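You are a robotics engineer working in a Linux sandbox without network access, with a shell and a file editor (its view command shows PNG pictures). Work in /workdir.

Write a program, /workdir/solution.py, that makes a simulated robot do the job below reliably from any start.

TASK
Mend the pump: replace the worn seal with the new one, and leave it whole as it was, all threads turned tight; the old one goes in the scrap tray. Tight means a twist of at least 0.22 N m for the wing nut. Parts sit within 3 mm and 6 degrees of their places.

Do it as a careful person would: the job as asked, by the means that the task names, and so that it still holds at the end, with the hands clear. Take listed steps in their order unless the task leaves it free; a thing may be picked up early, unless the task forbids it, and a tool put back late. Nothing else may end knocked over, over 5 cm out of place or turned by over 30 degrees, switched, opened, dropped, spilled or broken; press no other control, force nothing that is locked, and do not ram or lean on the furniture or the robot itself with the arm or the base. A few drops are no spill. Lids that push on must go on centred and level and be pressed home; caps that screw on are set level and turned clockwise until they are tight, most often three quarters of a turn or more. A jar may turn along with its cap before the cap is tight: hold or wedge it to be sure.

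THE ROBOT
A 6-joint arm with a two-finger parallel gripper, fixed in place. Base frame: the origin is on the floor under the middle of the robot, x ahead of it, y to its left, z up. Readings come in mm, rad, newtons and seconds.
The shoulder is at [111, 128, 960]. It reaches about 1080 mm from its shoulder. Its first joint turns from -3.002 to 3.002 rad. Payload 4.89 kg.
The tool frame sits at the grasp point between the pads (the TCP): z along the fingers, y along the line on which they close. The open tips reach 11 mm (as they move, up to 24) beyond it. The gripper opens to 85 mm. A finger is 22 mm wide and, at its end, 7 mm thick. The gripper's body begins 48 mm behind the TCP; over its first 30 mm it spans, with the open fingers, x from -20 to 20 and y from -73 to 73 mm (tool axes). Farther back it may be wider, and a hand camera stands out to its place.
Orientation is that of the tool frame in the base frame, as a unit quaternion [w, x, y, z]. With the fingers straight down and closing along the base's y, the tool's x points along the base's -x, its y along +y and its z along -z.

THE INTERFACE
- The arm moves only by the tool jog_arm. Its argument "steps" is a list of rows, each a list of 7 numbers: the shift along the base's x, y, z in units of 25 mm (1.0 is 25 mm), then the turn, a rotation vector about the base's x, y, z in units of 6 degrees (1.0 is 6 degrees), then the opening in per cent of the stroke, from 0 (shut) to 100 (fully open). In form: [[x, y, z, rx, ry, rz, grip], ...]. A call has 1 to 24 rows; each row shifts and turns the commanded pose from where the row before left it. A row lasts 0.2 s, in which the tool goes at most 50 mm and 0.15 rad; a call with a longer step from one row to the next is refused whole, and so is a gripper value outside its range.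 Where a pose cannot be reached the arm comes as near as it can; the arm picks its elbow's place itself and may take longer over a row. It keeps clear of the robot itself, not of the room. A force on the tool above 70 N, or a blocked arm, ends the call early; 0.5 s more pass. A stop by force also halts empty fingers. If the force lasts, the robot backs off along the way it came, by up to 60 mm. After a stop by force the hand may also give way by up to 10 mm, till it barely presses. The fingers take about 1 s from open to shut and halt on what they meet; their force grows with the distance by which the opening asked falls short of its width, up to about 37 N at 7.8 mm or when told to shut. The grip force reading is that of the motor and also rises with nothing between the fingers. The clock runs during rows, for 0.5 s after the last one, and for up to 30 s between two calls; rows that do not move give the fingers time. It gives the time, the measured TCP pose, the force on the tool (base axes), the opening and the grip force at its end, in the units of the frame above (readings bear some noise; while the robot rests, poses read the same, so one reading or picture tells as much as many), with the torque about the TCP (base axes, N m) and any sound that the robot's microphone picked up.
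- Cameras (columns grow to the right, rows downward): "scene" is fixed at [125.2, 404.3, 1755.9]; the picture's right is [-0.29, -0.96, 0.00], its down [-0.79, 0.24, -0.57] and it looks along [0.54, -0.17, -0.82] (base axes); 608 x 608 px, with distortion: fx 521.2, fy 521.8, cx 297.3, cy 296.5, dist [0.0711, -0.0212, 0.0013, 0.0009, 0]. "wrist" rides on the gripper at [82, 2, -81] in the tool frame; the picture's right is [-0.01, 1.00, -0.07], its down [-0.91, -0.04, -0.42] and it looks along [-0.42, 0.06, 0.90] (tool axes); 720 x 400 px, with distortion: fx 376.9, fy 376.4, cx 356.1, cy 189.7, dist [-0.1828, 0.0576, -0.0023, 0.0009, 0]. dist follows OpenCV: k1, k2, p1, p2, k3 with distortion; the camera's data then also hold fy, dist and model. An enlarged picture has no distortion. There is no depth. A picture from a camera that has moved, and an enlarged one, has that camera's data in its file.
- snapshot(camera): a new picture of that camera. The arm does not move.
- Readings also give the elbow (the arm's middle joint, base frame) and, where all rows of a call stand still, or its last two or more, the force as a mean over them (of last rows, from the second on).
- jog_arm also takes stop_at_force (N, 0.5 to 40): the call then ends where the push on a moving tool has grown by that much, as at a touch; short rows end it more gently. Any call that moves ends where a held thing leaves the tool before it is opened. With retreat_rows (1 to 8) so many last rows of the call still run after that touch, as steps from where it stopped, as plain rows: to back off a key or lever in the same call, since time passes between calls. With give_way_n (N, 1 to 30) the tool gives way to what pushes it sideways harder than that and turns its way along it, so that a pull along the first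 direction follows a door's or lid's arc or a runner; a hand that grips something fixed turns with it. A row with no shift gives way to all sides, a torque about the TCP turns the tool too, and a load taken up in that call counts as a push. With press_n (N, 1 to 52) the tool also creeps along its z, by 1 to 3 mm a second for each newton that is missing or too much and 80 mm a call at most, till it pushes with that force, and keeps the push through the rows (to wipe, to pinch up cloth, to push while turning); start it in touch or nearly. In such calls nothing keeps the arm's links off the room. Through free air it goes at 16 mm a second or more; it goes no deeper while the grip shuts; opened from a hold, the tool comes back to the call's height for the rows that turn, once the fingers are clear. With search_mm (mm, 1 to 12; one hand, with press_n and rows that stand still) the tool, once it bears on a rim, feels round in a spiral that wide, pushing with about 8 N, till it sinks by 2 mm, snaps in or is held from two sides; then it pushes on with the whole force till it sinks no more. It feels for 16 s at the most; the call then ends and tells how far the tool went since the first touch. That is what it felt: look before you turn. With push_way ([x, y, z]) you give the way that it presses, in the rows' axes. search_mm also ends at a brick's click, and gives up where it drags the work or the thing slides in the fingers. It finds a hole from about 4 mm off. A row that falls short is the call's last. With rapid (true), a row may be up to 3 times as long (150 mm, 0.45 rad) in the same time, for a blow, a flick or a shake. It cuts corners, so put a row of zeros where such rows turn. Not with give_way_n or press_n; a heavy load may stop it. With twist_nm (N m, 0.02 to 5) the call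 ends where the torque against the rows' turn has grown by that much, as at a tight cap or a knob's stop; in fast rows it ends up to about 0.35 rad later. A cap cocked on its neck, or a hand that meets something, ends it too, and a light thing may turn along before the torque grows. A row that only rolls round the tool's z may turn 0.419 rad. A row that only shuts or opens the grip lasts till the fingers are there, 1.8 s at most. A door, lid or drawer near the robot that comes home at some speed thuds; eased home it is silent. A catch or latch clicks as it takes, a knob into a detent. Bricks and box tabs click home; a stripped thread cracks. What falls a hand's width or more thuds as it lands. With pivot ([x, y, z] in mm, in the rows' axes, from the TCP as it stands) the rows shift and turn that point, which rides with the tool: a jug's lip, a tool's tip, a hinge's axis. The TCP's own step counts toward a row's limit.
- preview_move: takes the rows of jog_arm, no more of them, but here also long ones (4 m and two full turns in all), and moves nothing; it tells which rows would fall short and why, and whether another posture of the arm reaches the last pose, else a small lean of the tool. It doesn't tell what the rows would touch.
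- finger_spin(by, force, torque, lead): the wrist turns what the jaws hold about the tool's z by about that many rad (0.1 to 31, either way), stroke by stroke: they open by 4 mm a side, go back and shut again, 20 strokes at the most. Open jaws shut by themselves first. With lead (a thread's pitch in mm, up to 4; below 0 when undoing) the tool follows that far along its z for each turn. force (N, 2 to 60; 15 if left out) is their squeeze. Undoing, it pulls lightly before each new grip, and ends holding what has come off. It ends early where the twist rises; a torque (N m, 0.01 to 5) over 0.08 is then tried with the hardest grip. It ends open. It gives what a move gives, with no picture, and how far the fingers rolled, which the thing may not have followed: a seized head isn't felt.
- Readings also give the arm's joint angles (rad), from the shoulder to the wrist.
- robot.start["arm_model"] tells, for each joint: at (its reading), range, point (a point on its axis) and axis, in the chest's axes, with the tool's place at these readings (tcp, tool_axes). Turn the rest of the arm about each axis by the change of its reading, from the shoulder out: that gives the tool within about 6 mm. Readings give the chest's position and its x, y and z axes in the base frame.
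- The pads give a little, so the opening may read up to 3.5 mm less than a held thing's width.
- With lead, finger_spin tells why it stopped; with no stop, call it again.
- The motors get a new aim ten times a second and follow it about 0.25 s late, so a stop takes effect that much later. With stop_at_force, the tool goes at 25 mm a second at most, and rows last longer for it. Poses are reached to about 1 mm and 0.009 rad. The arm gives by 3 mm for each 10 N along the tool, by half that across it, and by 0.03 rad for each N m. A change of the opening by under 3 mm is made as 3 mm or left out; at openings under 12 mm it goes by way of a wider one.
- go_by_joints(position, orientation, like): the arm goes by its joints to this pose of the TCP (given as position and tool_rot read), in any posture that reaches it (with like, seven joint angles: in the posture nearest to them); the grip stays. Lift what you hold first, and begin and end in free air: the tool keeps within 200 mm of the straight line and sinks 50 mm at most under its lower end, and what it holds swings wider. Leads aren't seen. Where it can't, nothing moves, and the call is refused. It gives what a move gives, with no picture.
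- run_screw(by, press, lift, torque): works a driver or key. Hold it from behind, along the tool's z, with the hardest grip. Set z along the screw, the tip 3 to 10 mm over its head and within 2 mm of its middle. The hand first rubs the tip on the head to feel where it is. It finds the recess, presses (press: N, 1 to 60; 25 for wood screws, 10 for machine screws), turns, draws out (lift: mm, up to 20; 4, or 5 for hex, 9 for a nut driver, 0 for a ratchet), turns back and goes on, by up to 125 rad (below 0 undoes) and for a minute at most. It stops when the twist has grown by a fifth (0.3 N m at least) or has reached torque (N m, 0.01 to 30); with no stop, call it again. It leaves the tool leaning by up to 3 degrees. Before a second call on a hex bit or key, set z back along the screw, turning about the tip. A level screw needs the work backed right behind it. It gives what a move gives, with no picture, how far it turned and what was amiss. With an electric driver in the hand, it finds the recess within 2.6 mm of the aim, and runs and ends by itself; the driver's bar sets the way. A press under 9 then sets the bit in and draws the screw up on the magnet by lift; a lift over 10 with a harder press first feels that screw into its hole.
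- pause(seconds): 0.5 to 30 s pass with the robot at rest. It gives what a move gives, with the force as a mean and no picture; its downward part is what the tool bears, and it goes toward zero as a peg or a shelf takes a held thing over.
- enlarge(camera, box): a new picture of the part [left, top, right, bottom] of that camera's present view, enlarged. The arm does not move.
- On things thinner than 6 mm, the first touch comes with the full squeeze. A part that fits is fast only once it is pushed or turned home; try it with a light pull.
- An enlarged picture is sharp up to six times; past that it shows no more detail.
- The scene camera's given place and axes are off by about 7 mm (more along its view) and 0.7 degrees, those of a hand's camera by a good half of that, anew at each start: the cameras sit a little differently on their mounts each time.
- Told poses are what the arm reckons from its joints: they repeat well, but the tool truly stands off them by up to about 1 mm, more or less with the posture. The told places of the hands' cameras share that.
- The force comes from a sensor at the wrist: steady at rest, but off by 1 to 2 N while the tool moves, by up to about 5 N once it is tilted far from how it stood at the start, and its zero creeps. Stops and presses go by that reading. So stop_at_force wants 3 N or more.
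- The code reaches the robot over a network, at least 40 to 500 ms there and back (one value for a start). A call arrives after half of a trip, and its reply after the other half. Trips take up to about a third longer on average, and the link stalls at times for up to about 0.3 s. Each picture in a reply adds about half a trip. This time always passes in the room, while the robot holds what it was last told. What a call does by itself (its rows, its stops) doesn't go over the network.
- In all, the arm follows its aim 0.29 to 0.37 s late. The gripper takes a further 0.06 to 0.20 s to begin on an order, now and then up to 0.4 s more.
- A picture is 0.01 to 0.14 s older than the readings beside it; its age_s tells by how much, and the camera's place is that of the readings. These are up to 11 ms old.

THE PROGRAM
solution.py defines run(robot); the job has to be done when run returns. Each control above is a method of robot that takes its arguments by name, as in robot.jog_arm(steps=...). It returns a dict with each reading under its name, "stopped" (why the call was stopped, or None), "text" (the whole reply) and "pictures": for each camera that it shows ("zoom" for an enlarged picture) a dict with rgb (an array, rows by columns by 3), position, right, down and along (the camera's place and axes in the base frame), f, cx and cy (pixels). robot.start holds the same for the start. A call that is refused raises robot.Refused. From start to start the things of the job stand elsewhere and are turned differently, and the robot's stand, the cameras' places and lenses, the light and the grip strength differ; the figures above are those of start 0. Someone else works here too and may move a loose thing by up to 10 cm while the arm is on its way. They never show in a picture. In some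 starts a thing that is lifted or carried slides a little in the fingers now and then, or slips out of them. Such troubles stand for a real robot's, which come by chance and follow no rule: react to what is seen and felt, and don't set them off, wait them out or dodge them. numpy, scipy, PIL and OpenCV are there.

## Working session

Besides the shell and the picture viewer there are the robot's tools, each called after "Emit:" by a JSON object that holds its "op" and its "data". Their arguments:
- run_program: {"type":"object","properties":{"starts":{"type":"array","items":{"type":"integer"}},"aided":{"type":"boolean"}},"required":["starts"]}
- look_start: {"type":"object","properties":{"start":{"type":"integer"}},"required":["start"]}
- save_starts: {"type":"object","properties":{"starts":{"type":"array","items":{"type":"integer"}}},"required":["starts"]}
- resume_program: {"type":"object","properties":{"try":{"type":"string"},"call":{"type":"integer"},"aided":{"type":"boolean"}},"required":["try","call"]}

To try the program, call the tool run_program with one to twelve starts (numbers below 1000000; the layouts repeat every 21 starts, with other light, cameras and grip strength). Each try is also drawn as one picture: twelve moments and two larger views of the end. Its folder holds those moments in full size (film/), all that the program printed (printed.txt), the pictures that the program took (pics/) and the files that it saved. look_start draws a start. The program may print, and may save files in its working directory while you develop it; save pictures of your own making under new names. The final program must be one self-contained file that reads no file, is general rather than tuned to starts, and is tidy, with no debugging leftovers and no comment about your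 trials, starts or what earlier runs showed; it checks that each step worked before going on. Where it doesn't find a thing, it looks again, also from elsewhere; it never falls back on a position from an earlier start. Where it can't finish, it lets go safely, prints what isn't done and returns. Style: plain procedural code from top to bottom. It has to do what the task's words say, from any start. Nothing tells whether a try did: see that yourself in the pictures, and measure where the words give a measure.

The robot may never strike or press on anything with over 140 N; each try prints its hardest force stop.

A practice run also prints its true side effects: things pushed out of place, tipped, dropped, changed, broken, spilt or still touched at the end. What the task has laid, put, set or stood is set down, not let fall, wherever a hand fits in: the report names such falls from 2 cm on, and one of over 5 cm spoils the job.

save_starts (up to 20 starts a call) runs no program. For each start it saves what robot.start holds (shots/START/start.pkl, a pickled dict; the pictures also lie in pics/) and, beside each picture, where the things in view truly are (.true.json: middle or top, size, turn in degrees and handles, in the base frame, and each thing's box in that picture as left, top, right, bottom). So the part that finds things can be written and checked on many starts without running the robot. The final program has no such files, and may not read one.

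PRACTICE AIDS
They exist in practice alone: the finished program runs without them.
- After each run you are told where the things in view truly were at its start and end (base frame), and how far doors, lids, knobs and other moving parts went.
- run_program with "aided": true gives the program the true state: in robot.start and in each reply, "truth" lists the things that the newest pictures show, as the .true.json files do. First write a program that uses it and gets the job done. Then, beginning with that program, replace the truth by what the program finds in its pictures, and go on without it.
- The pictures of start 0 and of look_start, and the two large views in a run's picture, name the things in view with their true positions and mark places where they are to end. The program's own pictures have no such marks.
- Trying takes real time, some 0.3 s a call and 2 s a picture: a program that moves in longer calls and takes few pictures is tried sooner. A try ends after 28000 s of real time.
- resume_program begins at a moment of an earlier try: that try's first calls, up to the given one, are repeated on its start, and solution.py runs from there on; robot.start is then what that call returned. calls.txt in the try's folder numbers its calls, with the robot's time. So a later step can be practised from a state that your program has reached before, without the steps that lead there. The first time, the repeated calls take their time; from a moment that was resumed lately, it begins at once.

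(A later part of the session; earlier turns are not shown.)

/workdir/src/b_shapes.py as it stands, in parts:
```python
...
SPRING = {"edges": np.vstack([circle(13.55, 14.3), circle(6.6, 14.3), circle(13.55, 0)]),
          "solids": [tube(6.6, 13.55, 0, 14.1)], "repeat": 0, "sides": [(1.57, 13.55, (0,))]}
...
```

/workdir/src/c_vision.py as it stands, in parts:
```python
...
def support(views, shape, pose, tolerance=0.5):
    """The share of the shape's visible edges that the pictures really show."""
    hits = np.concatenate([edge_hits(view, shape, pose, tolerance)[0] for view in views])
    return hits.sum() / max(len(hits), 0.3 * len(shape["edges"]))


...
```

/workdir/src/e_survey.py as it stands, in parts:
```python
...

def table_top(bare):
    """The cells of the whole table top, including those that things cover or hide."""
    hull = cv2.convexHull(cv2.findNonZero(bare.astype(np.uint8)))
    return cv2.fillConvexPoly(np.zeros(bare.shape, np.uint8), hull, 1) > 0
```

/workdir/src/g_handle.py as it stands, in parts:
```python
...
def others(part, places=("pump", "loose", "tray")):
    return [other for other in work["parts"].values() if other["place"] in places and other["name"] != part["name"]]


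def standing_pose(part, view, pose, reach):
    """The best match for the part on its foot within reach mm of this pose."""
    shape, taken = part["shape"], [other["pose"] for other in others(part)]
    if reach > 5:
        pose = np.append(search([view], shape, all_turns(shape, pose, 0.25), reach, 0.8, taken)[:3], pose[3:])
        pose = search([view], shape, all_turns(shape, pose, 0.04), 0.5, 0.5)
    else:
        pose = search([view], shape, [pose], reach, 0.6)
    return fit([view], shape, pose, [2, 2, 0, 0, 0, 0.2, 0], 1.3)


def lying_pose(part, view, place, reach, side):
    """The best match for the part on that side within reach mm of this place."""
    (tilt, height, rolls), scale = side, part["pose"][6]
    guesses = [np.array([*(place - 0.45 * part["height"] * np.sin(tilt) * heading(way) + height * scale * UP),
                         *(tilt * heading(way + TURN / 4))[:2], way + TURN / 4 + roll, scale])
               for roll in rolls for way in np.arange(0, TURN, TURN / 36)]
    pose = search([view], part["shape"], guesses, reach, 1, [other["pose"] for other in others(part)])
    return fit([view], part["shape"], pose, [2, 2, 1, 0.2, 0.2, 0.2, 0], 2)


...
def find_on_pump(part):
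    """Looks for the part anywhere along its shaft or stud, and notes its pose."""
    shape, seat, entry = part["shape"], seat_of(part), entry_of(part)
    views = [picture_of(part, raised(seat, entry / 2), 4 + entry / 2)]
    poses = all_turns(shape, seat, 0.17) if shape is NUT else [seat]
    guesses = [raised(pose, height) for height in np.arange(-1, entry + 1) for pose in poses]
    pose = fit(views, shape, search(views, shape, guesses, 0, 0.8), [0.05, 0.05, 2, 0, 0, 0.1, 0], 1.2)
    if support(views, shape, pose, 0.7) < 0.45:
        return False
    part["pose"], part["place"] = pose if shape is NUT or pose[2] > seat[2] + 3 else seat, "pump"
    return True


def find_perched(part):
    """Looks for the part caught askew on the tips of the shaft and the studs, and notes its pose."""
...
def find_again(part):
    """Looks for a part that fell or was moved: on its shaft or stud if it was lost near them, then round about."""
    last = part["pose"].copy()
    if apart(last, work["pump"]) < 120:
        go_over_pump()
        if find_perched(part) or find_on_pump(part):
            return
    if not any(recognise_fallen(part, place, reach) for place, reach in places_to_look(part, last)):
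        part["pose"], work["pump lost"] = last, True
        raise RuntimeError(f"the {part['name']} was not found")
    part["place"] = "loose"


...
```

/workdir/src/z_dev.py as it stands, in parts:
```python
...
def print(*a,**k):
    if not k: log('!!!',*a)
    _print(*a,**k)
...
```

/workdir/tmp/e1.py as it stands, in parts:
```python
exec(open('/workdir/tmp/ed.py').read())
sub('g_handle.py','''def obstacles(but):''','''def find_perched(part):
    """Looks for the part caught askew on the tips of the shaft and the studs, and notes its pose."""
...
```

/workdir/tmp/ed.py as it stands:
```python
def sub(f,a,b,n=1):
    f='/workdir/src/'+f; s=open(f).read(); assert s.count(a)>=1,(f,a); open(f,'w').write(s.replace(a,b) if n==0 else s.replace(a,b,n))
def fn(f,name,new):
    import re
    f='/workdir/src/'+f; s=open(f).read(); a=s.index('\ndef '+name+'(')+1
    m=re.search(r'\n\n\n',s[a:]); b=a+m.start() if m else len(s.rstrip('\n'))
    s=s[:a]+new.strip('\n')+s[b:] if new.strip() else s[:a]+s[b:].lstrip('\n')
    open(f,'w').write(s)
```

Emit:
{"op": "run_program", "data": {"starts": [4,9,12,2,17,18], "aided": true}}

```text
start 4: the program ran to its end; ended at 735 s after 465 calls; force stops 0; side effects: pp worn was dropped, not set down; picture: runs/030_start4/film.png
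truly, at the start (base frame, mm): pool pump motor middle [805.0, 427.0, 824.0], turned -72.0 degrees; new seal middle [1007.0, 195.0, 750.0], turned -42.0 degrees; pump casing middle [797.0, 424.0, 886.0], turned -72.0 degrees; wing nut middle [852.0, 442.0, 907.0], turned -72.0 degrees; wing nut middle [762.0, 462.0, 908.0], turned -35.0 degrees; wing nut middle [790.0, 373.0, 908.0], turned -41.0 degrees; tray top [658.0, 577.0, 746.0], turned -44.0 degrees
truly, at the end (base frame, mm): pool pump motor middle [805.0, 427.0, 824.0], turned -72.0 degrees; new seal middle [524.0, 528.0, 748.0], turned 118.0 degrees; seal spring middle [745.0, 237.0, 748.0], turned -34.0 degrees; brass impeller middle [563.0, 439.0, 751.0], turned -60.0 degrees; pump casing middle [843.0, 156.0, 779.0], turned -90.0 degrees; wing nut middle [661.0, 425.0, 751.0], turned 0.0 degrees; wing nut middle [828.0, 288.0, 751.0], turned 60.0 degrees; wing nut middle [671.0, 349.0, 751.0], turned 60.0 degrees; worn seal middle [643.0, 636.0, 759.0], turned 46.0 degrees; tray top [658.0, 577.0, 746.0], turned -44.0 degrees; scrap tray middle [658.0, 577.0, 754.0], turned -44.0 degrees; bearing box middle [316.0, 655.0, 750.0], turned -88.0 degrees; carbon brush box middle [376.0, 834.0, 760.0], turned -36.0 degrees
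truly, parts that move: white mailer right inner wall turns from 90 (shut) to 0 (open) degrees: 0 at the start, 0 to 0 on the way, 0 at the end
The pump is mended.

start 9: the program ran to its end; ended at 1160 s after 986 calls; force stops 0; side effects: pp spring on the floor; picture: runs/030_start9/film.png
truly, at the start (base frame, mm): pool pump motor middle [714.0, 405.0, 836.0], turned -89.0 degrees; new seal middle [1000.0, 265.0, 758.0], turned -49.0 degrees; pump casing middle [706.0, 404.0, 901.0], turned -89.0 degrees; wing nut middle [767.0, 406.0, 925.0], turned 84.0 degrees; wing nut middle [682.0, 453.0, 924.0], turned -14.0 degrees; wing nut middle [684.0, 355.0, 925.0], turned 130.0 degrees; tray top [587.0, 604.0, 753.0], turned -30.0 degrees
truly, at the end (base frame, mm): pool pump motor middle [714.0, 405.0, 836.0], turned -89.0 degrees; new seal middle [571.0, 424.0, 756.0], turned -25.0 degrees; seal spring middle [244.0, 192.0, 16.0], turned -101.0 degrees; brass impeller middle [582.0, 324.0, 759.0], turned -76.0 degrees; pump casing middle [908.0, 144.0, 788.0], turned -90.0 degrees; wing nut middle [737.0, 264.0, 759.0], turned -135.0 degrees; wing nut middle [814.0, 241.0, 759.0], turned -15.0 degrees; wing nut middle [518.0, 477.0, 759.0], turned -180.0 degrees; worn seal middle [711.0, 405.0, 872.0], turned -89.0 degrees; tray top [587.0, 604.0, 753.0], turned -30.0 degrees; bearing box middle [276.0, 676.0, 757.0], turned -50.0 degrees
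While trying to r impeller up: the impeller is not where it was.
While trying to r spring 25: the spring was not found.
While trying to r spring 25: the spring is not where it was.
Not done: r spring 25; c; d; r worn seal up; d; r worn seal 25; d; r worn seal 45; d; r worn seal high; c.

start 12: the program ran to its end; ended at 802 s after 441 calls; force stops 0; side effects: pp spring was dropped, not set down; picture: runs/030_start12/film.png
truly, at the start (base frame, mm): pool pump motor middle [713.0, 358.0, 818.0], turned -114.0 degrees; new seal middle [857.0, 248.0, 744.0], turned 156.0 degrees; pump casing middle [705.0, 361.0, 880.0], turned -114.0 degrees; wing nut middle [759.0, 338.0, 902.0], turned 22.0 degrees; wing nut middle [704.0, 412.0, 902.0], turned -84.0 degrees; wing nut middle [667.0, 327.0, 901.0], turned -114.0 degrees; tray top [500.0, 639.0, 739.0], turned -41.0 degrees
truly, at the end (base frame, mm): pool pump motor middle [713.0, 358.0, 818.0], turned -114.0 degrees; new seal middle [857.0, 248.0, 744.0], turned 156.0 degrees; seal spring middle [689.0, 374.0, 851.0], turned -111.0 degrees; brass impeller middle [664.0, 611.0, 745.0], turned -47.0 degrees; pump casing middle [912.0, 104.0, 773.0], turned -90.0 degrees; wing nut middle [576.0, 417.0, 745.0], turned 165.0 degrees; wing nut middle [605.0, 488.0, 745.0], turned 15.0 degrees; wing nut middle [782.0, 219.0, 745.0], turned -30.0 degrees; worn seal middle [710.0, 359.0, 852.0], turned -114.0 degrees; tray top [500.0, 639.0, 739.0], turned -41.0 degrees; seal card middle [873.0, 257.0, 737.0], turned 2.0 degrees; pump leaflet middle [1084.0, 437.0, 874.0], turned -49.0 degrees; scrap tray middle [500.0, 639.0, 748.0], turned -41.0 degrees
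While trying to r impeller up: the fingers met something beside the impeller.
While trying to r impeller up: the impeller is not where it was.
While trying to r spring 25: the spring is not where it was.
Not done: r spring 25; c; d; r worn seal up; d; r worn seal 25; d; r worn seal 45; d; r worn seal high; c.

start 2: the program ran to its end; ended at 919 s after 671 calls; force stops 0; side effects: pp worn was dropped, not set down; picture: runs/030_start2/film.png
truly, at the start (base frame, mm): pool pump motor middle [865.0, 303.0, 830.0], turned -34.0 degrees; new seal middle [888.0, 85.0, 752.0], turned 147.0 degrees; pump casing middle [860.0, 296.0, 895.0], turned -34.0 degrees; wing nut middle [894.0, 347.0, 917.0], turned 120.0 degrees; wing nut middle [807.0, 304.0, 918.0], turned -131.0 degrees; wing nut middle [888.0, 250.0, 918.0], turned -58.0 degrees; tray top [652.0, 215.0, 747.0], turned -155.0 degrees
truly, at the end (base frame, mm): pool pump motor middle [865.0, 303.0, 830.0], turned -34.0 degrees; new seal middle [889.0, 85.0, 752.0], turned 146.0 degrees; seal spring middle [797.0, 92.0, 750.0], turned 42.0 degrees; brass impeller middle [568.0, 360.0, 753.0], turned -60.0 degrees; pump casing middle [668.0, 481.0, 782.0], turned -60.0 degrees; wing nut middle [737.0, 361.0, 753.0], turned 165.0 degrees; wing nut middle [796.0, 424.0, 753.0], turned -45.0 degrees; wing nut middle [793.0, 164.0, 753.0], turned 0.0 degrees; worn seal middle [665.0, 352.0, 750.0], turned 50.0 degrees; tray top [652.0, 215.0, 747.0], turned -155.0 degrees; scrap tray middle [652.0, 215.0, 755.0], turned -155.0 degrees; seal card middle [899.0, 100.0, 744.0], turned -59.0 degrees
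While trying to r worn seal 45: the worn seal was not found.
While trying to r worn seal high: the worn seal is not where it was.
The pump is mended.

start 17: the program ran to its end; ended at 550 s after 288 calls; force stops 0; side effects: pp impeller was dropped, not set down; picture: runs/030_start17/film.png
truly, at the start (base frame, mm): pool pump motor middle [866.0, 198.0, 839.0], turned -5.0 degrees; new seal middle [1102.0, 175.0, 756.0], turned -172.0 degrees; pump casing middle [865.0, 189.0, 908.0], turned -5.0 degrees; wing nut middle [871.0, 254.0, 932.0], turned -5.0 degrees; wing nut middle [811.0, 169.0, 933.0], turned 79.0 degrees; wing nut middle [915.0, 160.0, 933.0], turned -79.0 degrees; tray top [784.0, 354.0, 751.0], turned 77.0 degrees
truly, at the end (base frame, mm): pool pump motor middle [866.0, 198.0, 839.0], turned -5.0 degrees; new seal middle [728.0, 225.0, 754.0], turned -153.0 degrees; seal spring middle [866.0, 194.0, 891.0], turned -5.0 degrees; brass impeller middle [865.0, 196.0, 921.0], turned -6.0 degrees; pump casing middle [636.0, 498.0, 788.0], turned -60.0 degrees; wing nut middle [640.0, 356.0, 757.0], turned 0.0 degrees; wing nut middle [925.0, 12.0, 757.0], turned 151.0 degrees; wing nut middle [664.0, 273.0, 757.0], turned -31.0 degrees; worn seal middle [866.0, 194.0, 877.0], turned -5.0 degrees; tray top [784.0, 354.0, 751.0], turned 77.0 degrees; scrap tray middle [784.0, 354.0, 759.0], turned 77.0 degrees; seal card middle [1108.0, 172.0, 748.0], turned -70.0 degrees; pump leaflet middle [1120.0, 427.0, 875.0], turned -48.0 degrees
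truly, parts that move: white mailer right inner wall turns from 90 (shut) to 0 (open) degrees: 0 at the start, 0 to 0 on the way, 0 at the end
While trying to r impeller up: the impeller is not where it was.
Not done: r impeller up; c; d; r spring up; d; r spring 25; c; d; r worn seal up; d; r worn seal 25; d; r worn seal 45;

start 18: the program ran to its end; ended at 1873 s after 1151 calls; force stops 0; side effects: pp worn was dropped, not set down; picture: runs/030_start18/film.png
truly, at the start (base frame, mm): pool pump motor middle [826.0, -194.0, 822.0], turned -86.0 degrees; new seal middle [871.0, -408.0, 746.0], turned -63.0 degrees; brass impeller middle [822.0, -195.0, 887.0], turned -86.0 degrees; pump casing middle [817.0, -195.0, 886.0], turned -86.0 degrees; wing nut middle [878.0, -191.0, 909.0], turned 137.0 degrees; wing nut middle [792.0, -148.0, 908.0], turned 2.0 degrees; wing nut middle [798.0, -244.0, 908.0], turned -86.0 degrees; tray top [905.0, 142.0, 741.0], turned -99.0 degrees
truly, at the end (base frame, mm): 
While trying to r worn seal high: the worn seal was not found.
Not done: r worn seal high; c.
```

```bash
cd /workdir && tmp/D 030_17 0 400 | tail -15; tmp/L 030_17 245 288 150 | head -70
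```

```text
194  dropped casing here [ 865.6 193.9 1055.4]
231  dropped impeller here [864.8 192.6 994.1]
248  dropped impeller up [ 865.4 193. 1035.5]
252  the impeller is not where it was.
256  the impeller is not where it was.
260  the impeller is not where it was.
264  the impeller is not where it was.
268  the impeller is not where it was.
272  the impeller is not where it was.
276  the impeller is not where it was.
280  the impeller is not where it was.
284  the impeller is not where it was.
288  the impeller is not where it was.
288  Not done: r impeller up; c; d; r spring up; d; r spring 25; c; d; r worn seal up; d; r worn seal 25;
 245 483 reaches<rise [865.3 193. 1005.3] ln 0.2 rl -1.41 F [0.3,0.1,-3.3] T [0.0,0.05,0.01] w 23.7 
 246 485 set_opening<drop [865.3 193. 1005.6] ln 0.2 rl -1.41 F [0.22,-0.08,-1.07] T [0.02,0.03,0.02] w 69.9 
 247 488 drop<attempt [865.3 193. 1005.6] ln 0.2 rl -1.41 F [0.19,-0.25,-0.53] T [0.0,0.04,0.01] w 69.9 
 248 489 reaches<rise [865.4 193. 1035.5] ln 0.2 rl -1.41 F [0.2,-0.1,-0.8] T [0.03,0.02,0.02] w 69.9 
 248 489 !!! dropped impeller up [865.4 193. 1035.5]
 248 489 === CHECKPOINT 11 call 248 rt 655 r impeller up
 249 490 reaches<travel [865.6 193.1 1034.3] ln 0.2 rl -1.41 F [0.0,-0.1,-1.1] T [0.03,0.0,0.0] w 69.9 
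 250 490 CERT IMPELLER 250 [865.26 191.5 913.13] tilt 15 cert 0.75
 251 494 reaches<travel [865.4 195.2 1000.3] ln 0.2 rl -1.41 F [0.0,-0.4,-0.2] T [0.06,0.01,0.02] w 44.7 
 252 494 SEE recognise<pick_up IMPELLER [252] [873.27 188.28 913.13] [-15.15 -1.2 77.12] k 0.990 sup 0.33
 252 494 !!! While trying to r impeller up: the impeller is not where it was.
 253 496 reaches<travel [865.8 193.6 1033.9] ln 0.2 rl -1.41 F [0.1,-0.1,-0.5] T [0.02,0.0,0.0] w 69.9 
 254 496 CERT IMPELLER 254 [865.41 191.35 912.77] tilt 15 cert 0.72
 255 500 reaches<travel [864.8 195.8 999.5] ln 0.2 rl -1.40 F [0.0,-0.3,-0.8] T [0.03,0.01,0.02] w 44.7 
 256 500 SEE recognise<pick_up IMPELLER [256] [862.52 182.89 912.77] [-15.08 -1.16 174.3 ] k 0.990 sup 0.32
 256 500 !!! While trying to r impeller up: the impeller is not where it was.
 257 502 reaches<travel [865.5 193.7 1033.8] ln 0.2 rl -1.41 F [0.0,-0.4,-0.7] T [0.07,-0.01,0.02] w 69.9 
 258 502 CERT IMPELLER 258 [865.6 191.58 912.39] tilt 15 cert 0.78
 259 506 reaches<travel [865.6 195.6 1000. ] ln 0.2 rl -1.41 F [0.1,-0.3,-0.3] T [0.07,0.01,0.01] w 44.7 
 260 506 SEE recognise<pick_up IMPELLER [260] [864.59 183.3 912.39] [-15.02 -1.13 145.61] k 0.990 sup 0.32
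 260 506 !!! While trying to r impeller up: the impeller is not where it was.
 261 508 reaches<travel [865.5 193.4 1033.8] ln 0.2 rl -1.41 F [0.0,0.0,-0.4] T [0.01,0.01,-0.01] w 69.9 
 262 508 CERT IMPELLER 262 [865.55 191.51 912.27] tilt 15 cert 0.78
 263 512 reaches<travel [865.6 195.5 999.3] ln 0.2 rl -1.40 F [0.1,-0.5,-0.2] T [0.09,0.02,0.02] w 44.7 
 264 512 SEE recognise<pick_up IMPELLER [264] [866.3 182.75 912.27] [-14.96 -1.16 154.29] k 0.990 sup 0.31
 264 512 !!! While trying to r impeller up: the impeller is not where it was.
 265 514 reaches<travel [865.3 193.8 1034. ] ln 0.2 rl -1.41 F [0.0,-0.2,-0.9] T [0.03,-0.01,0.0] w 69.9 
 266 514 CERT IMPELLER 266 [865.46 191.45 912.58] tilt 15 cert 0.78
 267 518 reaches<travel [864.7 195.8 999.6] ln 0.1 rl -1.40 F [0.2,0.1,-0.1] T [0.01,0.05,0.01] w 44.7 
 268 518 SEE recognise<pick_up IMPELLER [268] [863.37 182.89 912.58] [-15.04 -1.14 1.55] k 0.990 sup 0.32
 268 518 !!! While trying to r impeller up: the impeller is not where it was.
 269 521 reaches<travel [866. 193.6 1033.7] ln 0.1 rl -1.41 F [0.1,-0.3,-0.4] T [0.05,0.01,0.01] w 69.9 
 270 521 CERT IMPELLER 270 [865.34 191.41 912.69] tilt 15 cert 0.79
 271 525 reaches<travel [865. 195.7 999.9] ln 0.1 rl -1.41 F [-0.1,0.0,-0.9] T [0.01,-0.02,0.0] w 44.7 
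 272 525 SEE recognise<pick_up IMPELLER [272] [864.74 183.07 912.69] [-15.04 -1.14 145.36] k 0.990 sup 0.33
 272 525 !!! While trying to r impeller up: the impeller is not where it was.
 273 527 reaches<travel [865.1 193.4 1033.5] ln 0.1 rl -1.41 F [0.0,0.0,-0.1] T [0.01,0.01,0.01] w 69.9 
 274 527 CERT IMPELLER 274 [865.39 191.53 912.48] tilt 15 cert 0.75
 275 531 reaches<travel [865.4 195.9 999.2] ln 0.1 rl -1.42 F [0.3,0.3,-0.4] T [-0.01,0.04,0.0] w 44.7 
 276 531 SEE recognise<pick_up IMPELLER [276] [864.85 183.63 912.48] [-15.06 -1.14 35.79] k 0.990 sup 0.34
 276 531 !!! While trying to r impeller up: the impeller is not where it was.
 277 533 reaches<travel [865.3 193.6 1033.8] ln 0.1 rl -1.41 F [0.3,-0.3,-0.6] T [0.05,0.04,0.0] w 69.9 
 278 533 CERT IMPELLER 278 [865.39 191.34 912.86] tilt 15 cert 0.69
 279 537 reaches<travel [865.6 195.2 999.9] ln 0.1 rl -1.38 F [0.1,-0.1,-0.4] T [0.02,0.01,0.03] w 44.7 
 280 537 SEE recognise<pick_up IMPELLER [280] [865.42 183.2 912.86] [-15.13 -1.11 25.64] k 0.990 sup 0.28
 280 537 !!! While trying to r impeller up: the impeller is not where it was.
 281 540 reaches<travel [865.2 193.2 1034.4] ln 0.2 rl -1.41 F [0.0,0.0,-0.9] T [0.03,-0.01,0.01] w 69.9 
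 282 540 CERT IMPELLER 282 [865.45 191.62 912.5 ] tilt 15 cert 0.78
 283 543 reaches<travel [865.1 195.4 999.8] ln 0.2 rl -1.40 F [0.6,-0.5,-0.6] T [0.07,0.09,0.01] w 44.7 
 284 543 SEE recognise<pick_up IMPELLER [284] [865.73 180.48 912.5 ] [-14.96 -1.11 115.36] k 0.990 sup 0.32
 284 543 !!! While trying to r impeller up: the impeller is not where it was.
 285 546 reaches<travel [865.1 193.4 1034.1] ln 0.3 rl -1.41 F [0.0,0.2,-0.8] T [-0.01,-0.01,-0.02] w 69.9 
 286 546 CERT IMPELLER 286 [865.47 191.42 913. ] tilt 15 cert 0.72
 287 550 reaches<travel [865.2 195.7 1000.3] ln 0.1 rl -1.39 F [0.4,-0.3,-0.7] T [0.08,0.05,-0.01] w 44.7 
 288 550 SEE recognise<pick_up IMPELLER [288] [865.72 181.05 913. ] [-15.13 -1.1 88.05] k 0.990 sup 0.29
 288 550 !!! While trying to r impeller up: the impeller is not where it was.
 288 550 === CHECKPOINT 27 call 288 rt 718 end
 288 550 !!! Not done: r impeller up; c; d; r spring up; d; r spring 25; c; d; r worn seal up; d; r worn seal 25; d; r worn seal 45; d; r worn seal hi
```

```bash
cd /workdir && tmp/D 030_12 0 500 | tail -22; echo; tmp/D 030_18 0 700 | tail -12
```

```text
178  dropped casing here [ 709. 359.2 1019.4]
214  dropped impeller here [708.6 359.4 963.5]
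231  dropped impeller up [ 709.4 359.1 1002.1]
238  the fingers met something beside the impeller.
249  the impeller is not where it was.
289  dropped spring up [708.7 359.7 995.3]
308  dropped spring 25 [688.5 373.4 994.7]
320  the spring is not where it was.
335  the spring is not where it was.
350  the spring is not where it was.
365  the spring is not where it was.
379  the spring is not where it was.
392  the spring is not where it was.
407  the spring is not where it was.
420  the spring is not where it was.
433  the spring is not where it was.
441  the spring is not where it was.
441  Not done: r spring 25; c; d; r worn seal up; d; r worn seal 25; d; r worn seal 45; d; r worn seal hig

279  dropped spring up [ 820.9 -194.6 1001.8]
297  dropped spring 25 [ 802.7 -179.7 1001.4]
307  found spring [ 813.9 -171.0 847.4] 0 ([814, -171, 854.0], -180, 180, 848.0)
344  dropped worn seal up [ 822.8 -195.2 1001.2]
364  dropped worn seal 25 [ 804.3 -212.2 1002.5]
374  found worn seal [ 807.2 -215.1 847.4] 0 ([822, -194, 857.0], -86, 0, 851.0)
392  dropped worn seal 45 [ 788. -227.3 1002.7]
402  found worn seal [ 788.8 -227.4 847.4] 0 ([822, -194, 857.0], -86, 0, 851.0)
418  dropped worn seal high [ 719.9 -293.9 1002.9]
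485  the worn seal was not found.
559  the worn seal was not found.
633  the worn seal was not found.
```

```bash
cd /workdir && tmp/L 030_12 308 350 140 | head -60; cat src/z_dev.py | head -90
```

```text
 308 616 reaches<rise [688.5 373.4 994.7] ln 0.4 rl 0.77 F [-0.3,-0.1,0.5] T [0.04,-0.05,-0.01] w 70.0 
 308 616 !!! dropped spring 25 [688.5 373.4 994.7]
 308 616 === CHECKPOINT 16 call 308 rt 769 r spring 25
 309 617 reaches<travel [709.5 358.9 1002. ] ln 0.3 rl 0.74 F [0.2,0.7,0.1] T [-0.11,0.02,0.0] w 70.0 
 310 617 CERT SPRING 310 [699.8 363.07 885.44] tilt 9 cert 0.32
 311 617 SEE find_on_pump<find_on_pump SPRING [311] [709.34 359.01 856.58] [0. 0. -24.16] k 0.884 sup 0.49
 311 617 ONPUMP spring True [0. 0. 0.] ([689.0,374.0,851.0],-111.0,10,842.0)
 312 621 reaches<travel [709.3 359. 1001.9] ln 0.3 rl 0.74 F [0.3,0.7,0.2] T [-0.1,0.03,0.0] w 70.0 
 313 621 SEE match_pump<track_pump OPEN_PUMP [313] [709.55 358.81 736.36] [0. 0. -24.15] k 0.884 sup 0.88
 313 621 SEE track_pump<check_pump PIN_TOPS [313] [709.55 358.81 736.36] [0. 0. -24.08] k 0.884 sup 0.83
 313 621 SEE track_pump<check_pump PIN_TOPS [313] [709.55 358.81 736.36] [0. 0. -24.15] k 0.884 sup 0.81
 314 621 SEE find_on_pump<find_on_pump SPRING [314] [709.54 358.82 856.34] [0. 0. -24.08] k 0.884 sup 0.53
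 314 621 ONPUMP spring True [0. 0. 0.] ([689.0,374.0,851.0],-111.0,10,842.0)
 315 624 reaches<grasp [709.7 359.1 901.3] ln 0.3 rl 0.74 F [0.3,0.3,1.2] T [-0.02,0.04,0.01] w 38.1 
 316 626 reaches<touches [709.7 359. 885.3] ln 0.3 rl 0.74 F [-0.1,-0.3,1.0] T [0.04,-0.02,0.02] w 38.1 
 317 626 SEE recognise<grasp SPRING [317] [708.34 359.65 858.92] [0. 0. -24.09] k 0.884 sup 0.66
 318 628 reaches<settle [708.9 359. 884.3] ln 0.3 rl 0.74 F [-0.4,-0.2,0.7] T [0.03,-0.07,0.02] w 38.1 
 319 629 reaches<settle [708.2 360. 884.9] ln 0.3 rl 0.74 F [-0.2,0.0,0.6] T [0.01,-0.03,0.02] w 38.1 
 320 631 set_opening<grasp [708.6 359.8 885.6] ln 0.3 rl 0.75 F [0.23,0.26,0.89] T [-0.01,-0.13,0.01] w 10.9 
 320 631 !!! While trying to r spring 25: the spring is not where it was.
 321 633 set_opening<clear_hand [708.2 359.8 884.8] ln 0.3 rl 0.74 F [-0.07,0.16,0.76] T [-0.02,-0.06,0.01] w 28.4 
 322 635 reaches<rise [708.1 359.8 961.8] ln 0.3 rl 0.74 F [-0.5,0.2,0.1] T [-0.02,-0.08,0.0] w 28.4 
 323 637 reaches<travel [709.9 359. 1001.7] ln 0.2 rl 0.75 F [-0.4,0.1,-0.4] T [0.0,-0.07,-0.01] w 70.7 
 324 637 CERT SPRING 324 [698.5 362.59 889.71] tilt 12 cert 0.34
 325 637 SEE find_on_pump<find_on_pump SPRING [325] [709.55 358.81 856.84] [0. 0. -24.08] k 0.884 sup 0.51
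 325 637 ONPUMP spring True [0. 0. 0.] ([689.0,374.0,851.0],-111.0,10,842.0)
 326 641 reaches<travel [709.9 359. 1001.7] ln 0.2 rl 0.75 F [0.0,0.1,-0.1] T [-0.01,-0.02,-0.01] w 70.7 
 327 641 SEE match_pump<track_pump OPEN_PUMP [327] [709.41 358.71 736.36] [0. 0. -24.08] k 0.884 sup 0.88
 327 641 SEE track_pump<check_pump PIN_TOPS [327] [709.41 358.71 736.36] [0. 0. -24.17] k 0.884 sup 0.83
 327 641 SEE track_pump<check_pump PIN_TOPS [327] [709.41 358.71 736.36] [0. 0. -24.08] k 0.884 sup 0.81
 328 641 SEE find_on_pump<find_on_pump SPRING [328] [709.4 358.72 855.87] [0. 0. -24.18] k 0.884 sup 0.51
 328 641 ONPUMP spring True [0. 0. 0.] ([689.0,374.0,851.0],-111.0,10,842.0)
 329 644 reaches<grasp [709.5 358.3 901.5] ln 0.2 rl 0.75 F [-0.4,0.0,0.6] T [0.02,-0.07,0.01] w 37.6 
 330 646 reaches<touches [709.6 358.6 884.6] ln 0.2 rl 0.75 F [0.0,-0.3,0.7] T [0.05,-0.01,0.03] w 37.6 
 331 646 SEE recognise<grasp SPRING [331] [708.27 359.45 858.92] [0. 0. -24.17] k 0.884 sup 0.58
 332 648 reaches<settle [707.8 359.7 884.6] ln 0.2 rl 0.75 F [-0.6,-0.3,0.5] T [0.05,-0.11,0.01] w 37.6 
 333 649 reaches<settle [707.8 359.8 884.6] ln 0.2 rl 0.75 F [-0.5,-0.2,0.2] T [0.03,-0.1,0.01] w 37.6 
 334 650 reaches<settle [707.7 358.9 885.4] ln 0.2 rl 0.75 F [-0.5,0.3,0.4] T [-0.03,-0.08,0.01] w 37.6 
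 335 652 set_opening<grasp [708.2 359.6 885.1] ln 0.2 rl 0.74 F [0.28,1.07,0.49] T [0.13,-0.1,0.03] w 10.9 
 335 652 !!! While trying to r spring 25: the spring is not where it was.
 336 654 set_opening<clear_hand [708.1 358.6 885.2] ln 0.2 rl 0.74 F [-0.09,0.43,0.46] T [0.04,-0.05,0.0] w 28.4 
 337 656 reaches<rise [708.1 358.8 962. ] ln 0.2 rl 0.74 F [-0.6,-0.2,0.1] T [0.04,-0.09,-0.01] w 28.4 
 338 658 reaches<travel [709.3 359. 1001.8] ln 0.2 rl 0.74 F [-0.2,0.1,0.1] T [-0.01,-0.03,-0.01] w 70.4 
 339 658 CERT SPRING 339 [699.9 362.47 885.94] tilt 14 cert 0.30
 340 658 SEE find_on_pump<find_on_pump SPRING [340] [709.4 358.71 856.42] [0. 0. -24.18] k 0.884 sup 0.46
 340 658 ONPUMP spring True [0. 0. 0.] ([689.0,374.0,851.0],-111.0,10,842.0)
 341 662 reaches<travel [709.3 359. 1001.7] ln 0.2 rl 0.74 F [0.0,-0.2,0.3] T [0.04,-0.01,-0.01] w 70.4 
 342 662 SEE match_pump<track_pump OPEN_PUMP [342] [709.61 358.9 736.36] [0. 0. -24.17] k 0.884 sup 0.89
 342 662 SEE track_pump<check_pump PIN_TOPS [342] [709.61 358.9 736.36] [0. 0. -24.1] k 0.884 sup 0.83
 342 662 SEE track_pump<check_pump PIN_TOPS [342] [709.61 358.9 736.36] [0. 0. -24.17] k 0.884 sup 0.83
 343 662 SEE find_on_pump<find_on_pump SPRING [343] [709.6 358.89 855.77] [0. 0. -24.1] k 0.884 sup 0.52
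 343 662 ONPUMP spring True [0. 0. 0.] ([689.0,374.0,851.0],-111.0,10,842.0)
 344 665 reaches<grasp [709.3 358.6 901.8] ln 0.2 rl 0.74 F [0.1,0.3,1.2] T [-0.03,-0.01,0.02] w 38.4 
 345 667 reaches<touches [709.6 358.8 884.8] ln 0.2 rl 0.74 F [0.0,-0.1,0.8] T [0.03,0.0,0.03] w 38.4 
 346 667 SEE recognise<grasp SPRING [346] [708.06 359.55 858.92] [0. 0. -24.08] k 0.884 sup 0.54
 347 669 reaches<settle [708.4 358.9 884.7] ln 0.3 rl 0.75 F [0.2,-0.3,1.5] T [0.06,0.03,0.02] w 38.4 
 348 670 reaches<settle [708.5 359.2 884.7] ln 0.2 rl 0.75 F [0.4,-0.3,1.0] T [0.06,0.06,0.01] w 38.4 
 349 672 reaches<settle [708.4 359.2 884.7] ln 0.2 rl 0.75 F [0.5,-0.5,0.7] T [0.08,0.06,0.01] w 38.4 
 350 673 set_opening<grasp [707.5 359.9 884.8] ln 0.2 rl 0.75 F [0.78,0.92,0.74] T [0.06,-0.07,0.02] w 10.9 
 350 673 !!! While trying to r spring 25: the spring is not where it was.

# ================================================================ DEV HARNESS
import pickle, time, sys, traceback, os, inspect
np.set_printoptions(precision=2,suppress=True,linewidth=220)
DEV={'n':0,'t0':time.time(),'truth':[],'clock':0,'k':0}
def log(*a):
    with open('log.txt','a') as f: print('%4d %4.0f'%(DEV['n'],DEV['clock']),*a,file=f)
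def _who():
    return '<'.join([f.function for f in inspect.stack(0)[2:9] if f.function not in ('call','jog','<lambda>','run','_w','<listcomp>','<genexpr>')][:3])
class Spy:
    def __init__(s,r): s.r=r; s.start=r.start; s.Refused=r.Refused
    def __getattr__(s,name):
        def call(**k):
            r=getattr(s.r,name)(**k); DEV['n']+=1; DEV['clock']=r.get('clock',DEV['clock'])
            if r.get('truth'): DEV['truth']=r['truth']
            if 'position' in r:
                SK=('clock','position','tool_rot','contact_force','wrist_torque','width','grasp_force','joint angles','elbow','chest','mean force','joints allow')
                q=r['tool_rot']; R=Rotation.from_quat([q[1],q[2],q[3],q[0]]).as_matrix()
                log(_who(),np.array(r['position']),'ln %.1f rl %.2f'%(np.degrees(np.arccos(min(1,-R[2,2]))),r['joint angles'][6]),'F',r.get('mean force',r['contact_force']),'T',r['wrist_torque'],'w',r['width'],' '.join(l[:150] for l in r['text'].split('\n') if not l.startswith(SK)))
            return r
        return call
_mv=make_view
def make_view(picture,position,axes,width):
    v=_mv(picture,position,axes,width); v['n']=DEV['n']; os.makedirs('v',exist_ok=True)
    pickle.dump((dict(picture,rgb=None),position,axes,width,arm['bias'].copy(),DEV['truth']),open('v/%03d.pkl'%DEV['n'],'wb')); return v
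_sup=support
def support(views,shape,pose,tolerance=0.5):
    s=_sup(views,shape,pose,tolerance); name=[k for k,v in globals().items() if v is shape and k.isupper()] or ['SEAL']
    log('  SEE',_who(),name[0],[v['n'] for v in views],pose[:3],np.degrees(pose[3:6]),'k %.3f sup %.2f'%(pose[6],s))
    with open('sees.pkl','ab') as f: pickle.dump((views[-1]['n'],name[0],shape,pose.copy(),s),f)
    return s
def checkpoint(i):
    pickle.dump((i,DEV['n'],{k:v for k,v in arm.items() if k!='robot'},work),open('ck%02d.pkl'%i,'wb'))
    log('=== CHECKPOINT',i,'call',DEV['n'],'rt %.0f'%(time.time()-DEV['t0']),STEPS[i][0] if i<len(STEPS) else 'end')
def restore(robot):
    f=open('/workdir/tmp/resume.txt').read().strip(); best=pickle.load(open(f,'rb'))
    i,DEV['n'],a,w=best; arm.update(a,robot=robot); work.update(w); note(robot.start); log('restored',f)
    for p in work['parts'].values(): p['shape']=globals()[p['kind'].upper()]
    return i
def tr(part,near=None):
    key={'nut':'wing nut','seal':part['name']}.get(part['kind'],part['kind']); near=part['pose'] if near is None else near
    c=[t for t in DEV['truth'] if key in t['name'] and 'goal' not in t['name'] and 'centre' in t]
    if not c: return None
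    t=min(c,key=lambda t:apart(np.array(t['centre']),near)); return (t['centre'],t.get('yaw'),t.get('tilt'),t.get('foot_top_z',[0])[0])
_lih=look_in_hand
def look_in_hand(part,**k):
    r=_lih(part,**k); o,a=part['hold']; log('  HOLD',part['name'],r,o,np.degrees(a[:2,2]),'est',held_pose(part)[:3],'true',tr(part,held_pose(part))); return r
_touch=touches
def touches(p,a,pace,force):
    r=_touch(p,a,pace,force); h=held_part()
    if h and apart(p,seat_of(h))<15: log('  SINK',h['name'],r,force,(held_pose(h)-seat_of(h))[:3],'entry %.1f'%entry_of(h))
    return r
_fop=find_on_pump
def find_on_pump(part):
    r=_fop(part); log('  ONPUMP',part['name'],r,(part['pose']-seat_of(part))[:3],tr(part)); return r
_tight=tighten
def tighten(nut):
    _tight(nut); log('  TIGHT',nut['name'],'%.2f'%(arm['torque'][2]-arm['rest'][1]),'est %.1f'%(nut['pose'][2]-seat_of(nut)[2]))
_print=print
def print(*a,**k):
    if not k: log('!!!',*a)
    _print(*a,**k)
_attempt=attempt
def attempt(label,*a):
    i=[s[0] for s in STEPS].index(label) if label in [s[0] for s in STEPS] else len(STEPS)
    if i<DEV.get('first',0): return True
    if i>DEV.get('first',0): checkpoint(i)
    if i==1: log('pump',work['pump'],'bias',arm['bias'][:3],np.degrees(arm['bias'][3:]),'tray',work['tray'])
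    return _attempt(label,*a)
_wake=wake
def wake(robot):
    if 'arm_model' in robot.start and robot.start['clock']<1: _wake(robot)
    else: DEV['first']=restore(robot)
_run=run
def run(robot):
    try: _run(Spy(robot))
    except Exception:
        log(traceback.format_exc()); print(traceback.format_exc()[-150:])
_cert=certainty
def certainty(view,shape,pose):
    s=_cert(view,shape,pose); name=[k for k,v in globals().items() if v is shape and k.isupper()]
    if inspect.stack(0)[1].function!='<lambda>':
        log('  CERT',name[0],view['n'],pose[:3],'tilt %.0f cert %.2f'%(np.degrees(np.hypot(*pose[3:5])),s))
        with open('sees.pkl','ab') as f: pickle.dump((view['n'],name[0],shape,pose.copy(),s),f)
    return s
_rf=recognise_fallen
def recognise_fallen(part,place,reach):
    r=_rf(part,place,reach)
    if r: log('!!! found',part['name'],under(part),'%.0f'%np.degrees(np.hypot(*part['pose'][3:5])),tr(part))
    return r
```

```bash
cd /workdir && cat runs/02[156]_start*/log.txt | grep 'SEE find_on_pump' | awk '{k=$5; v[k]=v[k]" "$NF} END{for(k in v) print k, v[k]}' | python3 -c "
import sys,numpy as np
for l in sys.stdin:
    k,*v=l.split(); v=np.array(v,float); print(k,len(v),np.percentile(v,[0,5,10,25,50]).round(2))
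"; grep -h '!!! While' runs/02[156]_start*/log.txt | sed -E 's/.*While trying to //' | sed -E 's/(first|second|third) //g' | sort | uniq -c
```

```text
NUT 175 [0.45 0.65 0.72 0.84 0.95]
SPRING 57 [0.57 0.84 0.85 0.9  0.94]
CASING 57 [0.67 0.73 0.74 0.78 0.8 ]
SEAL 59 [0.6  0.79 0.83 0.88 0.91]
IMPELLER 59 [0.75 0.89 0.92 0.95 0.96]
      4 fit and tighten the wing nut: the wing nut is not where it was.
      4 fit and tighten the wing nut: the wing nut sits askew in the fingers.
      2 fit and tighten the wing nut: the wing nut slipped out of the fingers.
      1 fit and tighten the wing nut: the wing nut was not found.
      2 fit the impeller: the impeller is not where it was.
      1 fit the new seal: the new seal is not where it was.
      1 fit the spring: the spring does not go on.
      3 fit the spring: the spring is not where it was.
      1 fit the spring: the spring sits askew in the fingers.
      5 put the worn seal in the scrap tray: the scrap tray was not found.
      1 put the worn seal in the scrap tray: the worn seal is not where it was.
      1 put the worn seal in the scrap tray: the worn seal slipped out of the fingers.
      1 take off the impeller: the impeller slipped out of the fingers.
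      3 take off the wing nut: the wing nut cannot be reached.
      2 take off the wing nut: the wing nut is not where it was.
      4 take off the wing nut: the wing nut slipped out of the fingers.
```

```bash
cd /workdir && grep 'SEE find_on_pump' runs/02[156]_start*/log.txt | awk '$NF<0.7' | sed -E 's/ +/ /g; s/find_on_pump<find_on_pump//' | cut -c1-150
```

```text
runs/021_start11/log.txt: 139 279 SEE <unscrew NUT [139] [778.85 290.69 911.74] [ 0. 0. 95.21] k 0.958 sup 0.68
runs/021_start11/log.txt: 291 521 SEE <put_on_shaft SEAL [291] [793.64 346.65 903.77] [ 0. 0. 14.87] k 0.958 sup 0.62
runs/021_start11/log.txt: 569 952 SEE <screw_on NUT [569] [753.77 387.82 910.79] [ 0. 0. 52.11] k 0.958 sup 0.56
runs/021_start11/log.txt: 651 1091 SEE <screw_on NUT [651] [850.71 361.34 910.39] [ 0. 0. 75.22] k 0.958 sup 0.62
runs/021_start2/log.txt: 267 446 SEE <put_on_shaft SEAL [267] [863.23 301.45 899.25] [ 0. 0. 56.45] k 0.932 sup 0.60
runs/021_start2/log.txt: 429 679 SEE <screw_on NUT [429] [888.33 251.6 906.68] [0. 0. 5.46] k 0.932 sup 0.45
runs/021_start2/log.txt: 594 943 SEE <screw_on NUT [594] [893.94 349.09 907.82] [ 0. 0. 75.48] k 0.932 sup 0.52
runs/021_start7/log.txt: 128 260 SEE <unscrew NUT [128] [855.9 167. 913.21] [ 0. 0. 51.76] k 0.952 sup 0.69
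runs/021_start7/log.txt: 307 546 SEE <put_on_shaft SPRING [307] [804.91 193.2 877.76] [ 0. 0. 92.41] k 0.952 sup 0.57
runs/021_start8/log.txt: 126 253 SEE <unscrew NUT [126] [742.02 -11.95 922.54] [ 0. 0. -62.55] k 0.977 sup 0.63
runs/021_start9/log.txt: 549 847 SEE <screw_on NUT [549] [680.49 452.08 915.4 ] [ 0. 0. -18.23] k 0.937 sup 0.69
runs/025_start14/log.txt: 389 732 SEE <put_on_shaft CASING [389] [763.65 449.16 849.53] [ 0. 0. -33.6] k 0.933 sup 0.67
runs/025_start15/log.txt: 110 221 SEE <unscrew NUT [110] [740.82 -60.06 917.83] [ 0. 0. 173.39] k 1.015 sup 0.69
runs/025_start19/log.txt: 885 1382 SEE <screw_on NUT [885] [641.21 381.47 900.28] [ 0. 0. 89.88] k 0.912 sup 0.63
runs/026_start21/log.txt: 84 170 SEE <unscrew NUT [84] [557.27 453.18 925.85] [ 0. 0. 36.41] k 1.032 sup 0.64
runs/026_start22/log.txt: 121 268 SEE <unscrew NUT [121] [791.71 311.8 917.4 ] [ 0. 0. 105.69] k 0.974 sup 0.68
runs/026_start25/log.txt: 682 1052 SEE <screw_on NUT [682] [852.61 441.43 896.77] [ 0. 0. 91.2] k 0.888 sup 0.66
runs/026_start27/log.txt: 37 71 SEE <unscrew NUT [37] [846.09 215.87 903.18] [ 0. 0. -50.01] k 0.908 sup 0.64
runs/026_start31/log.txt: 691 1164 SEE <screw_on NUT [691] [687.18 624.75 910.28] [ 0. 0. 117.43] k 0.927 sup 0.65
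runs/026_start40/log.txt: 476 881 SEE <screw_on NUT [476] [736.5 364.36 900.69] [ 0. 0. 45.16] k 0.916 sup 0.63
runs/026_start40/log.txt: 681 1255 SEE <screw_on NUT [681] [704.61 454.51 901.41] [ 0. 0. 107.48] k 0.916 sup 0.66
```

```bash
cd /workdir && python3 - <<'E'
exec(open('/workdir/tmp/ed.py').read())
sub('g_handle.py','def find_on_pump(part):','def find_on_pump(part, least=0.45):')
sub('g_handle.py','if support(views, shape, pose, 0.7) < 0.45:','if support(views, shape, pose, 0.7) < least:')
sub('g_handle.py','''        if find_perched(part) or find_on_pump(part):
''','''        # The seal on the shaft looks somewhat like the spring.
        if find_perched(part) or find_on_pump(part, 0.62 if part["shape"] is SPRING else 0.45):
''')
sub('g_handle.py','''def standing_pose(part, view, pose, reach):''','''def taken_places(part, level):
    return [other["pose"] for other in others(part) if abs(other["pose"][2] - level) < 12]


def standing_pose(part, view, pose, reach):''')
sub('g_handle.py','''part["shape"], [other["pose"] for other in others(part)]''','''part["shape"], taken_places(part, pose[2])''')
sub('g_handle.py','''guesses, reach, 1, [other["pose"] for other in others(part)])''','''guesses, reach, 1, taken_places(part, place[2]))''')
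E
sed -i 's/^\(    return labels == 1.*\)$/\1/' src/e_survey.py
sh build.sh; cat src/[a-y]_*.py > /tmp/clean.py; python3 -m pycodestyle --max-line-length=125 /tmp/clean.py 2>&1 | head -20; python3 - <<'E'
import re
s=open('/tmp/clean.py').read()
for m in re.finditer(r'\n{4,}',s): print('many blanks at line',s[:m.start()].count('\n'))
for m in re.finditer(r'[^\n]\n{1,2}(def |# -----)',s): print('few blanks at line',s[:m.start()].count('\n'), s[m.start()-30:m.end()+20].replace('\n','|'))
print(max(len(l) for l in s.split('\n')))
E
```

```text
python3.13: No module named pycodestyle
many blanks at line 616
few blanks at line 16 ---------------------- geometry||def unit(v):|    return 
few blanks at line 56 ------------------------ shapes||def circle(radius, z, ce
few blanks at line 121 ------------------------ vision||def make_view(picture, p
few blanks at line 623 .shape, np.uint8), hull, 1) > 0||# -------------------------
few blanks at line 866 ------------------ seeing parts||def picture_of(part, pos
few blanks at line 1498 ----------------------- the job||def take(part):|    """G
123
```

```bash
cd /workdir && python3 - <<'E'
import re
s=open('src/e_survey.py').read(); s=s.replace('\n\n\n\ndef table_top','\n\n\ndef table_top'); open('src/e_survey.py','w').write(s)
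s=open('src/f_find.py').read(); s='\n'+s; open('src/f_find.py','w').write(s)
E
sh build.sh; cat src/[a-y]_*.py | grep -n -B3 '^# ------' | grep -c '^[0-9]*-$'
```

```text
22
```

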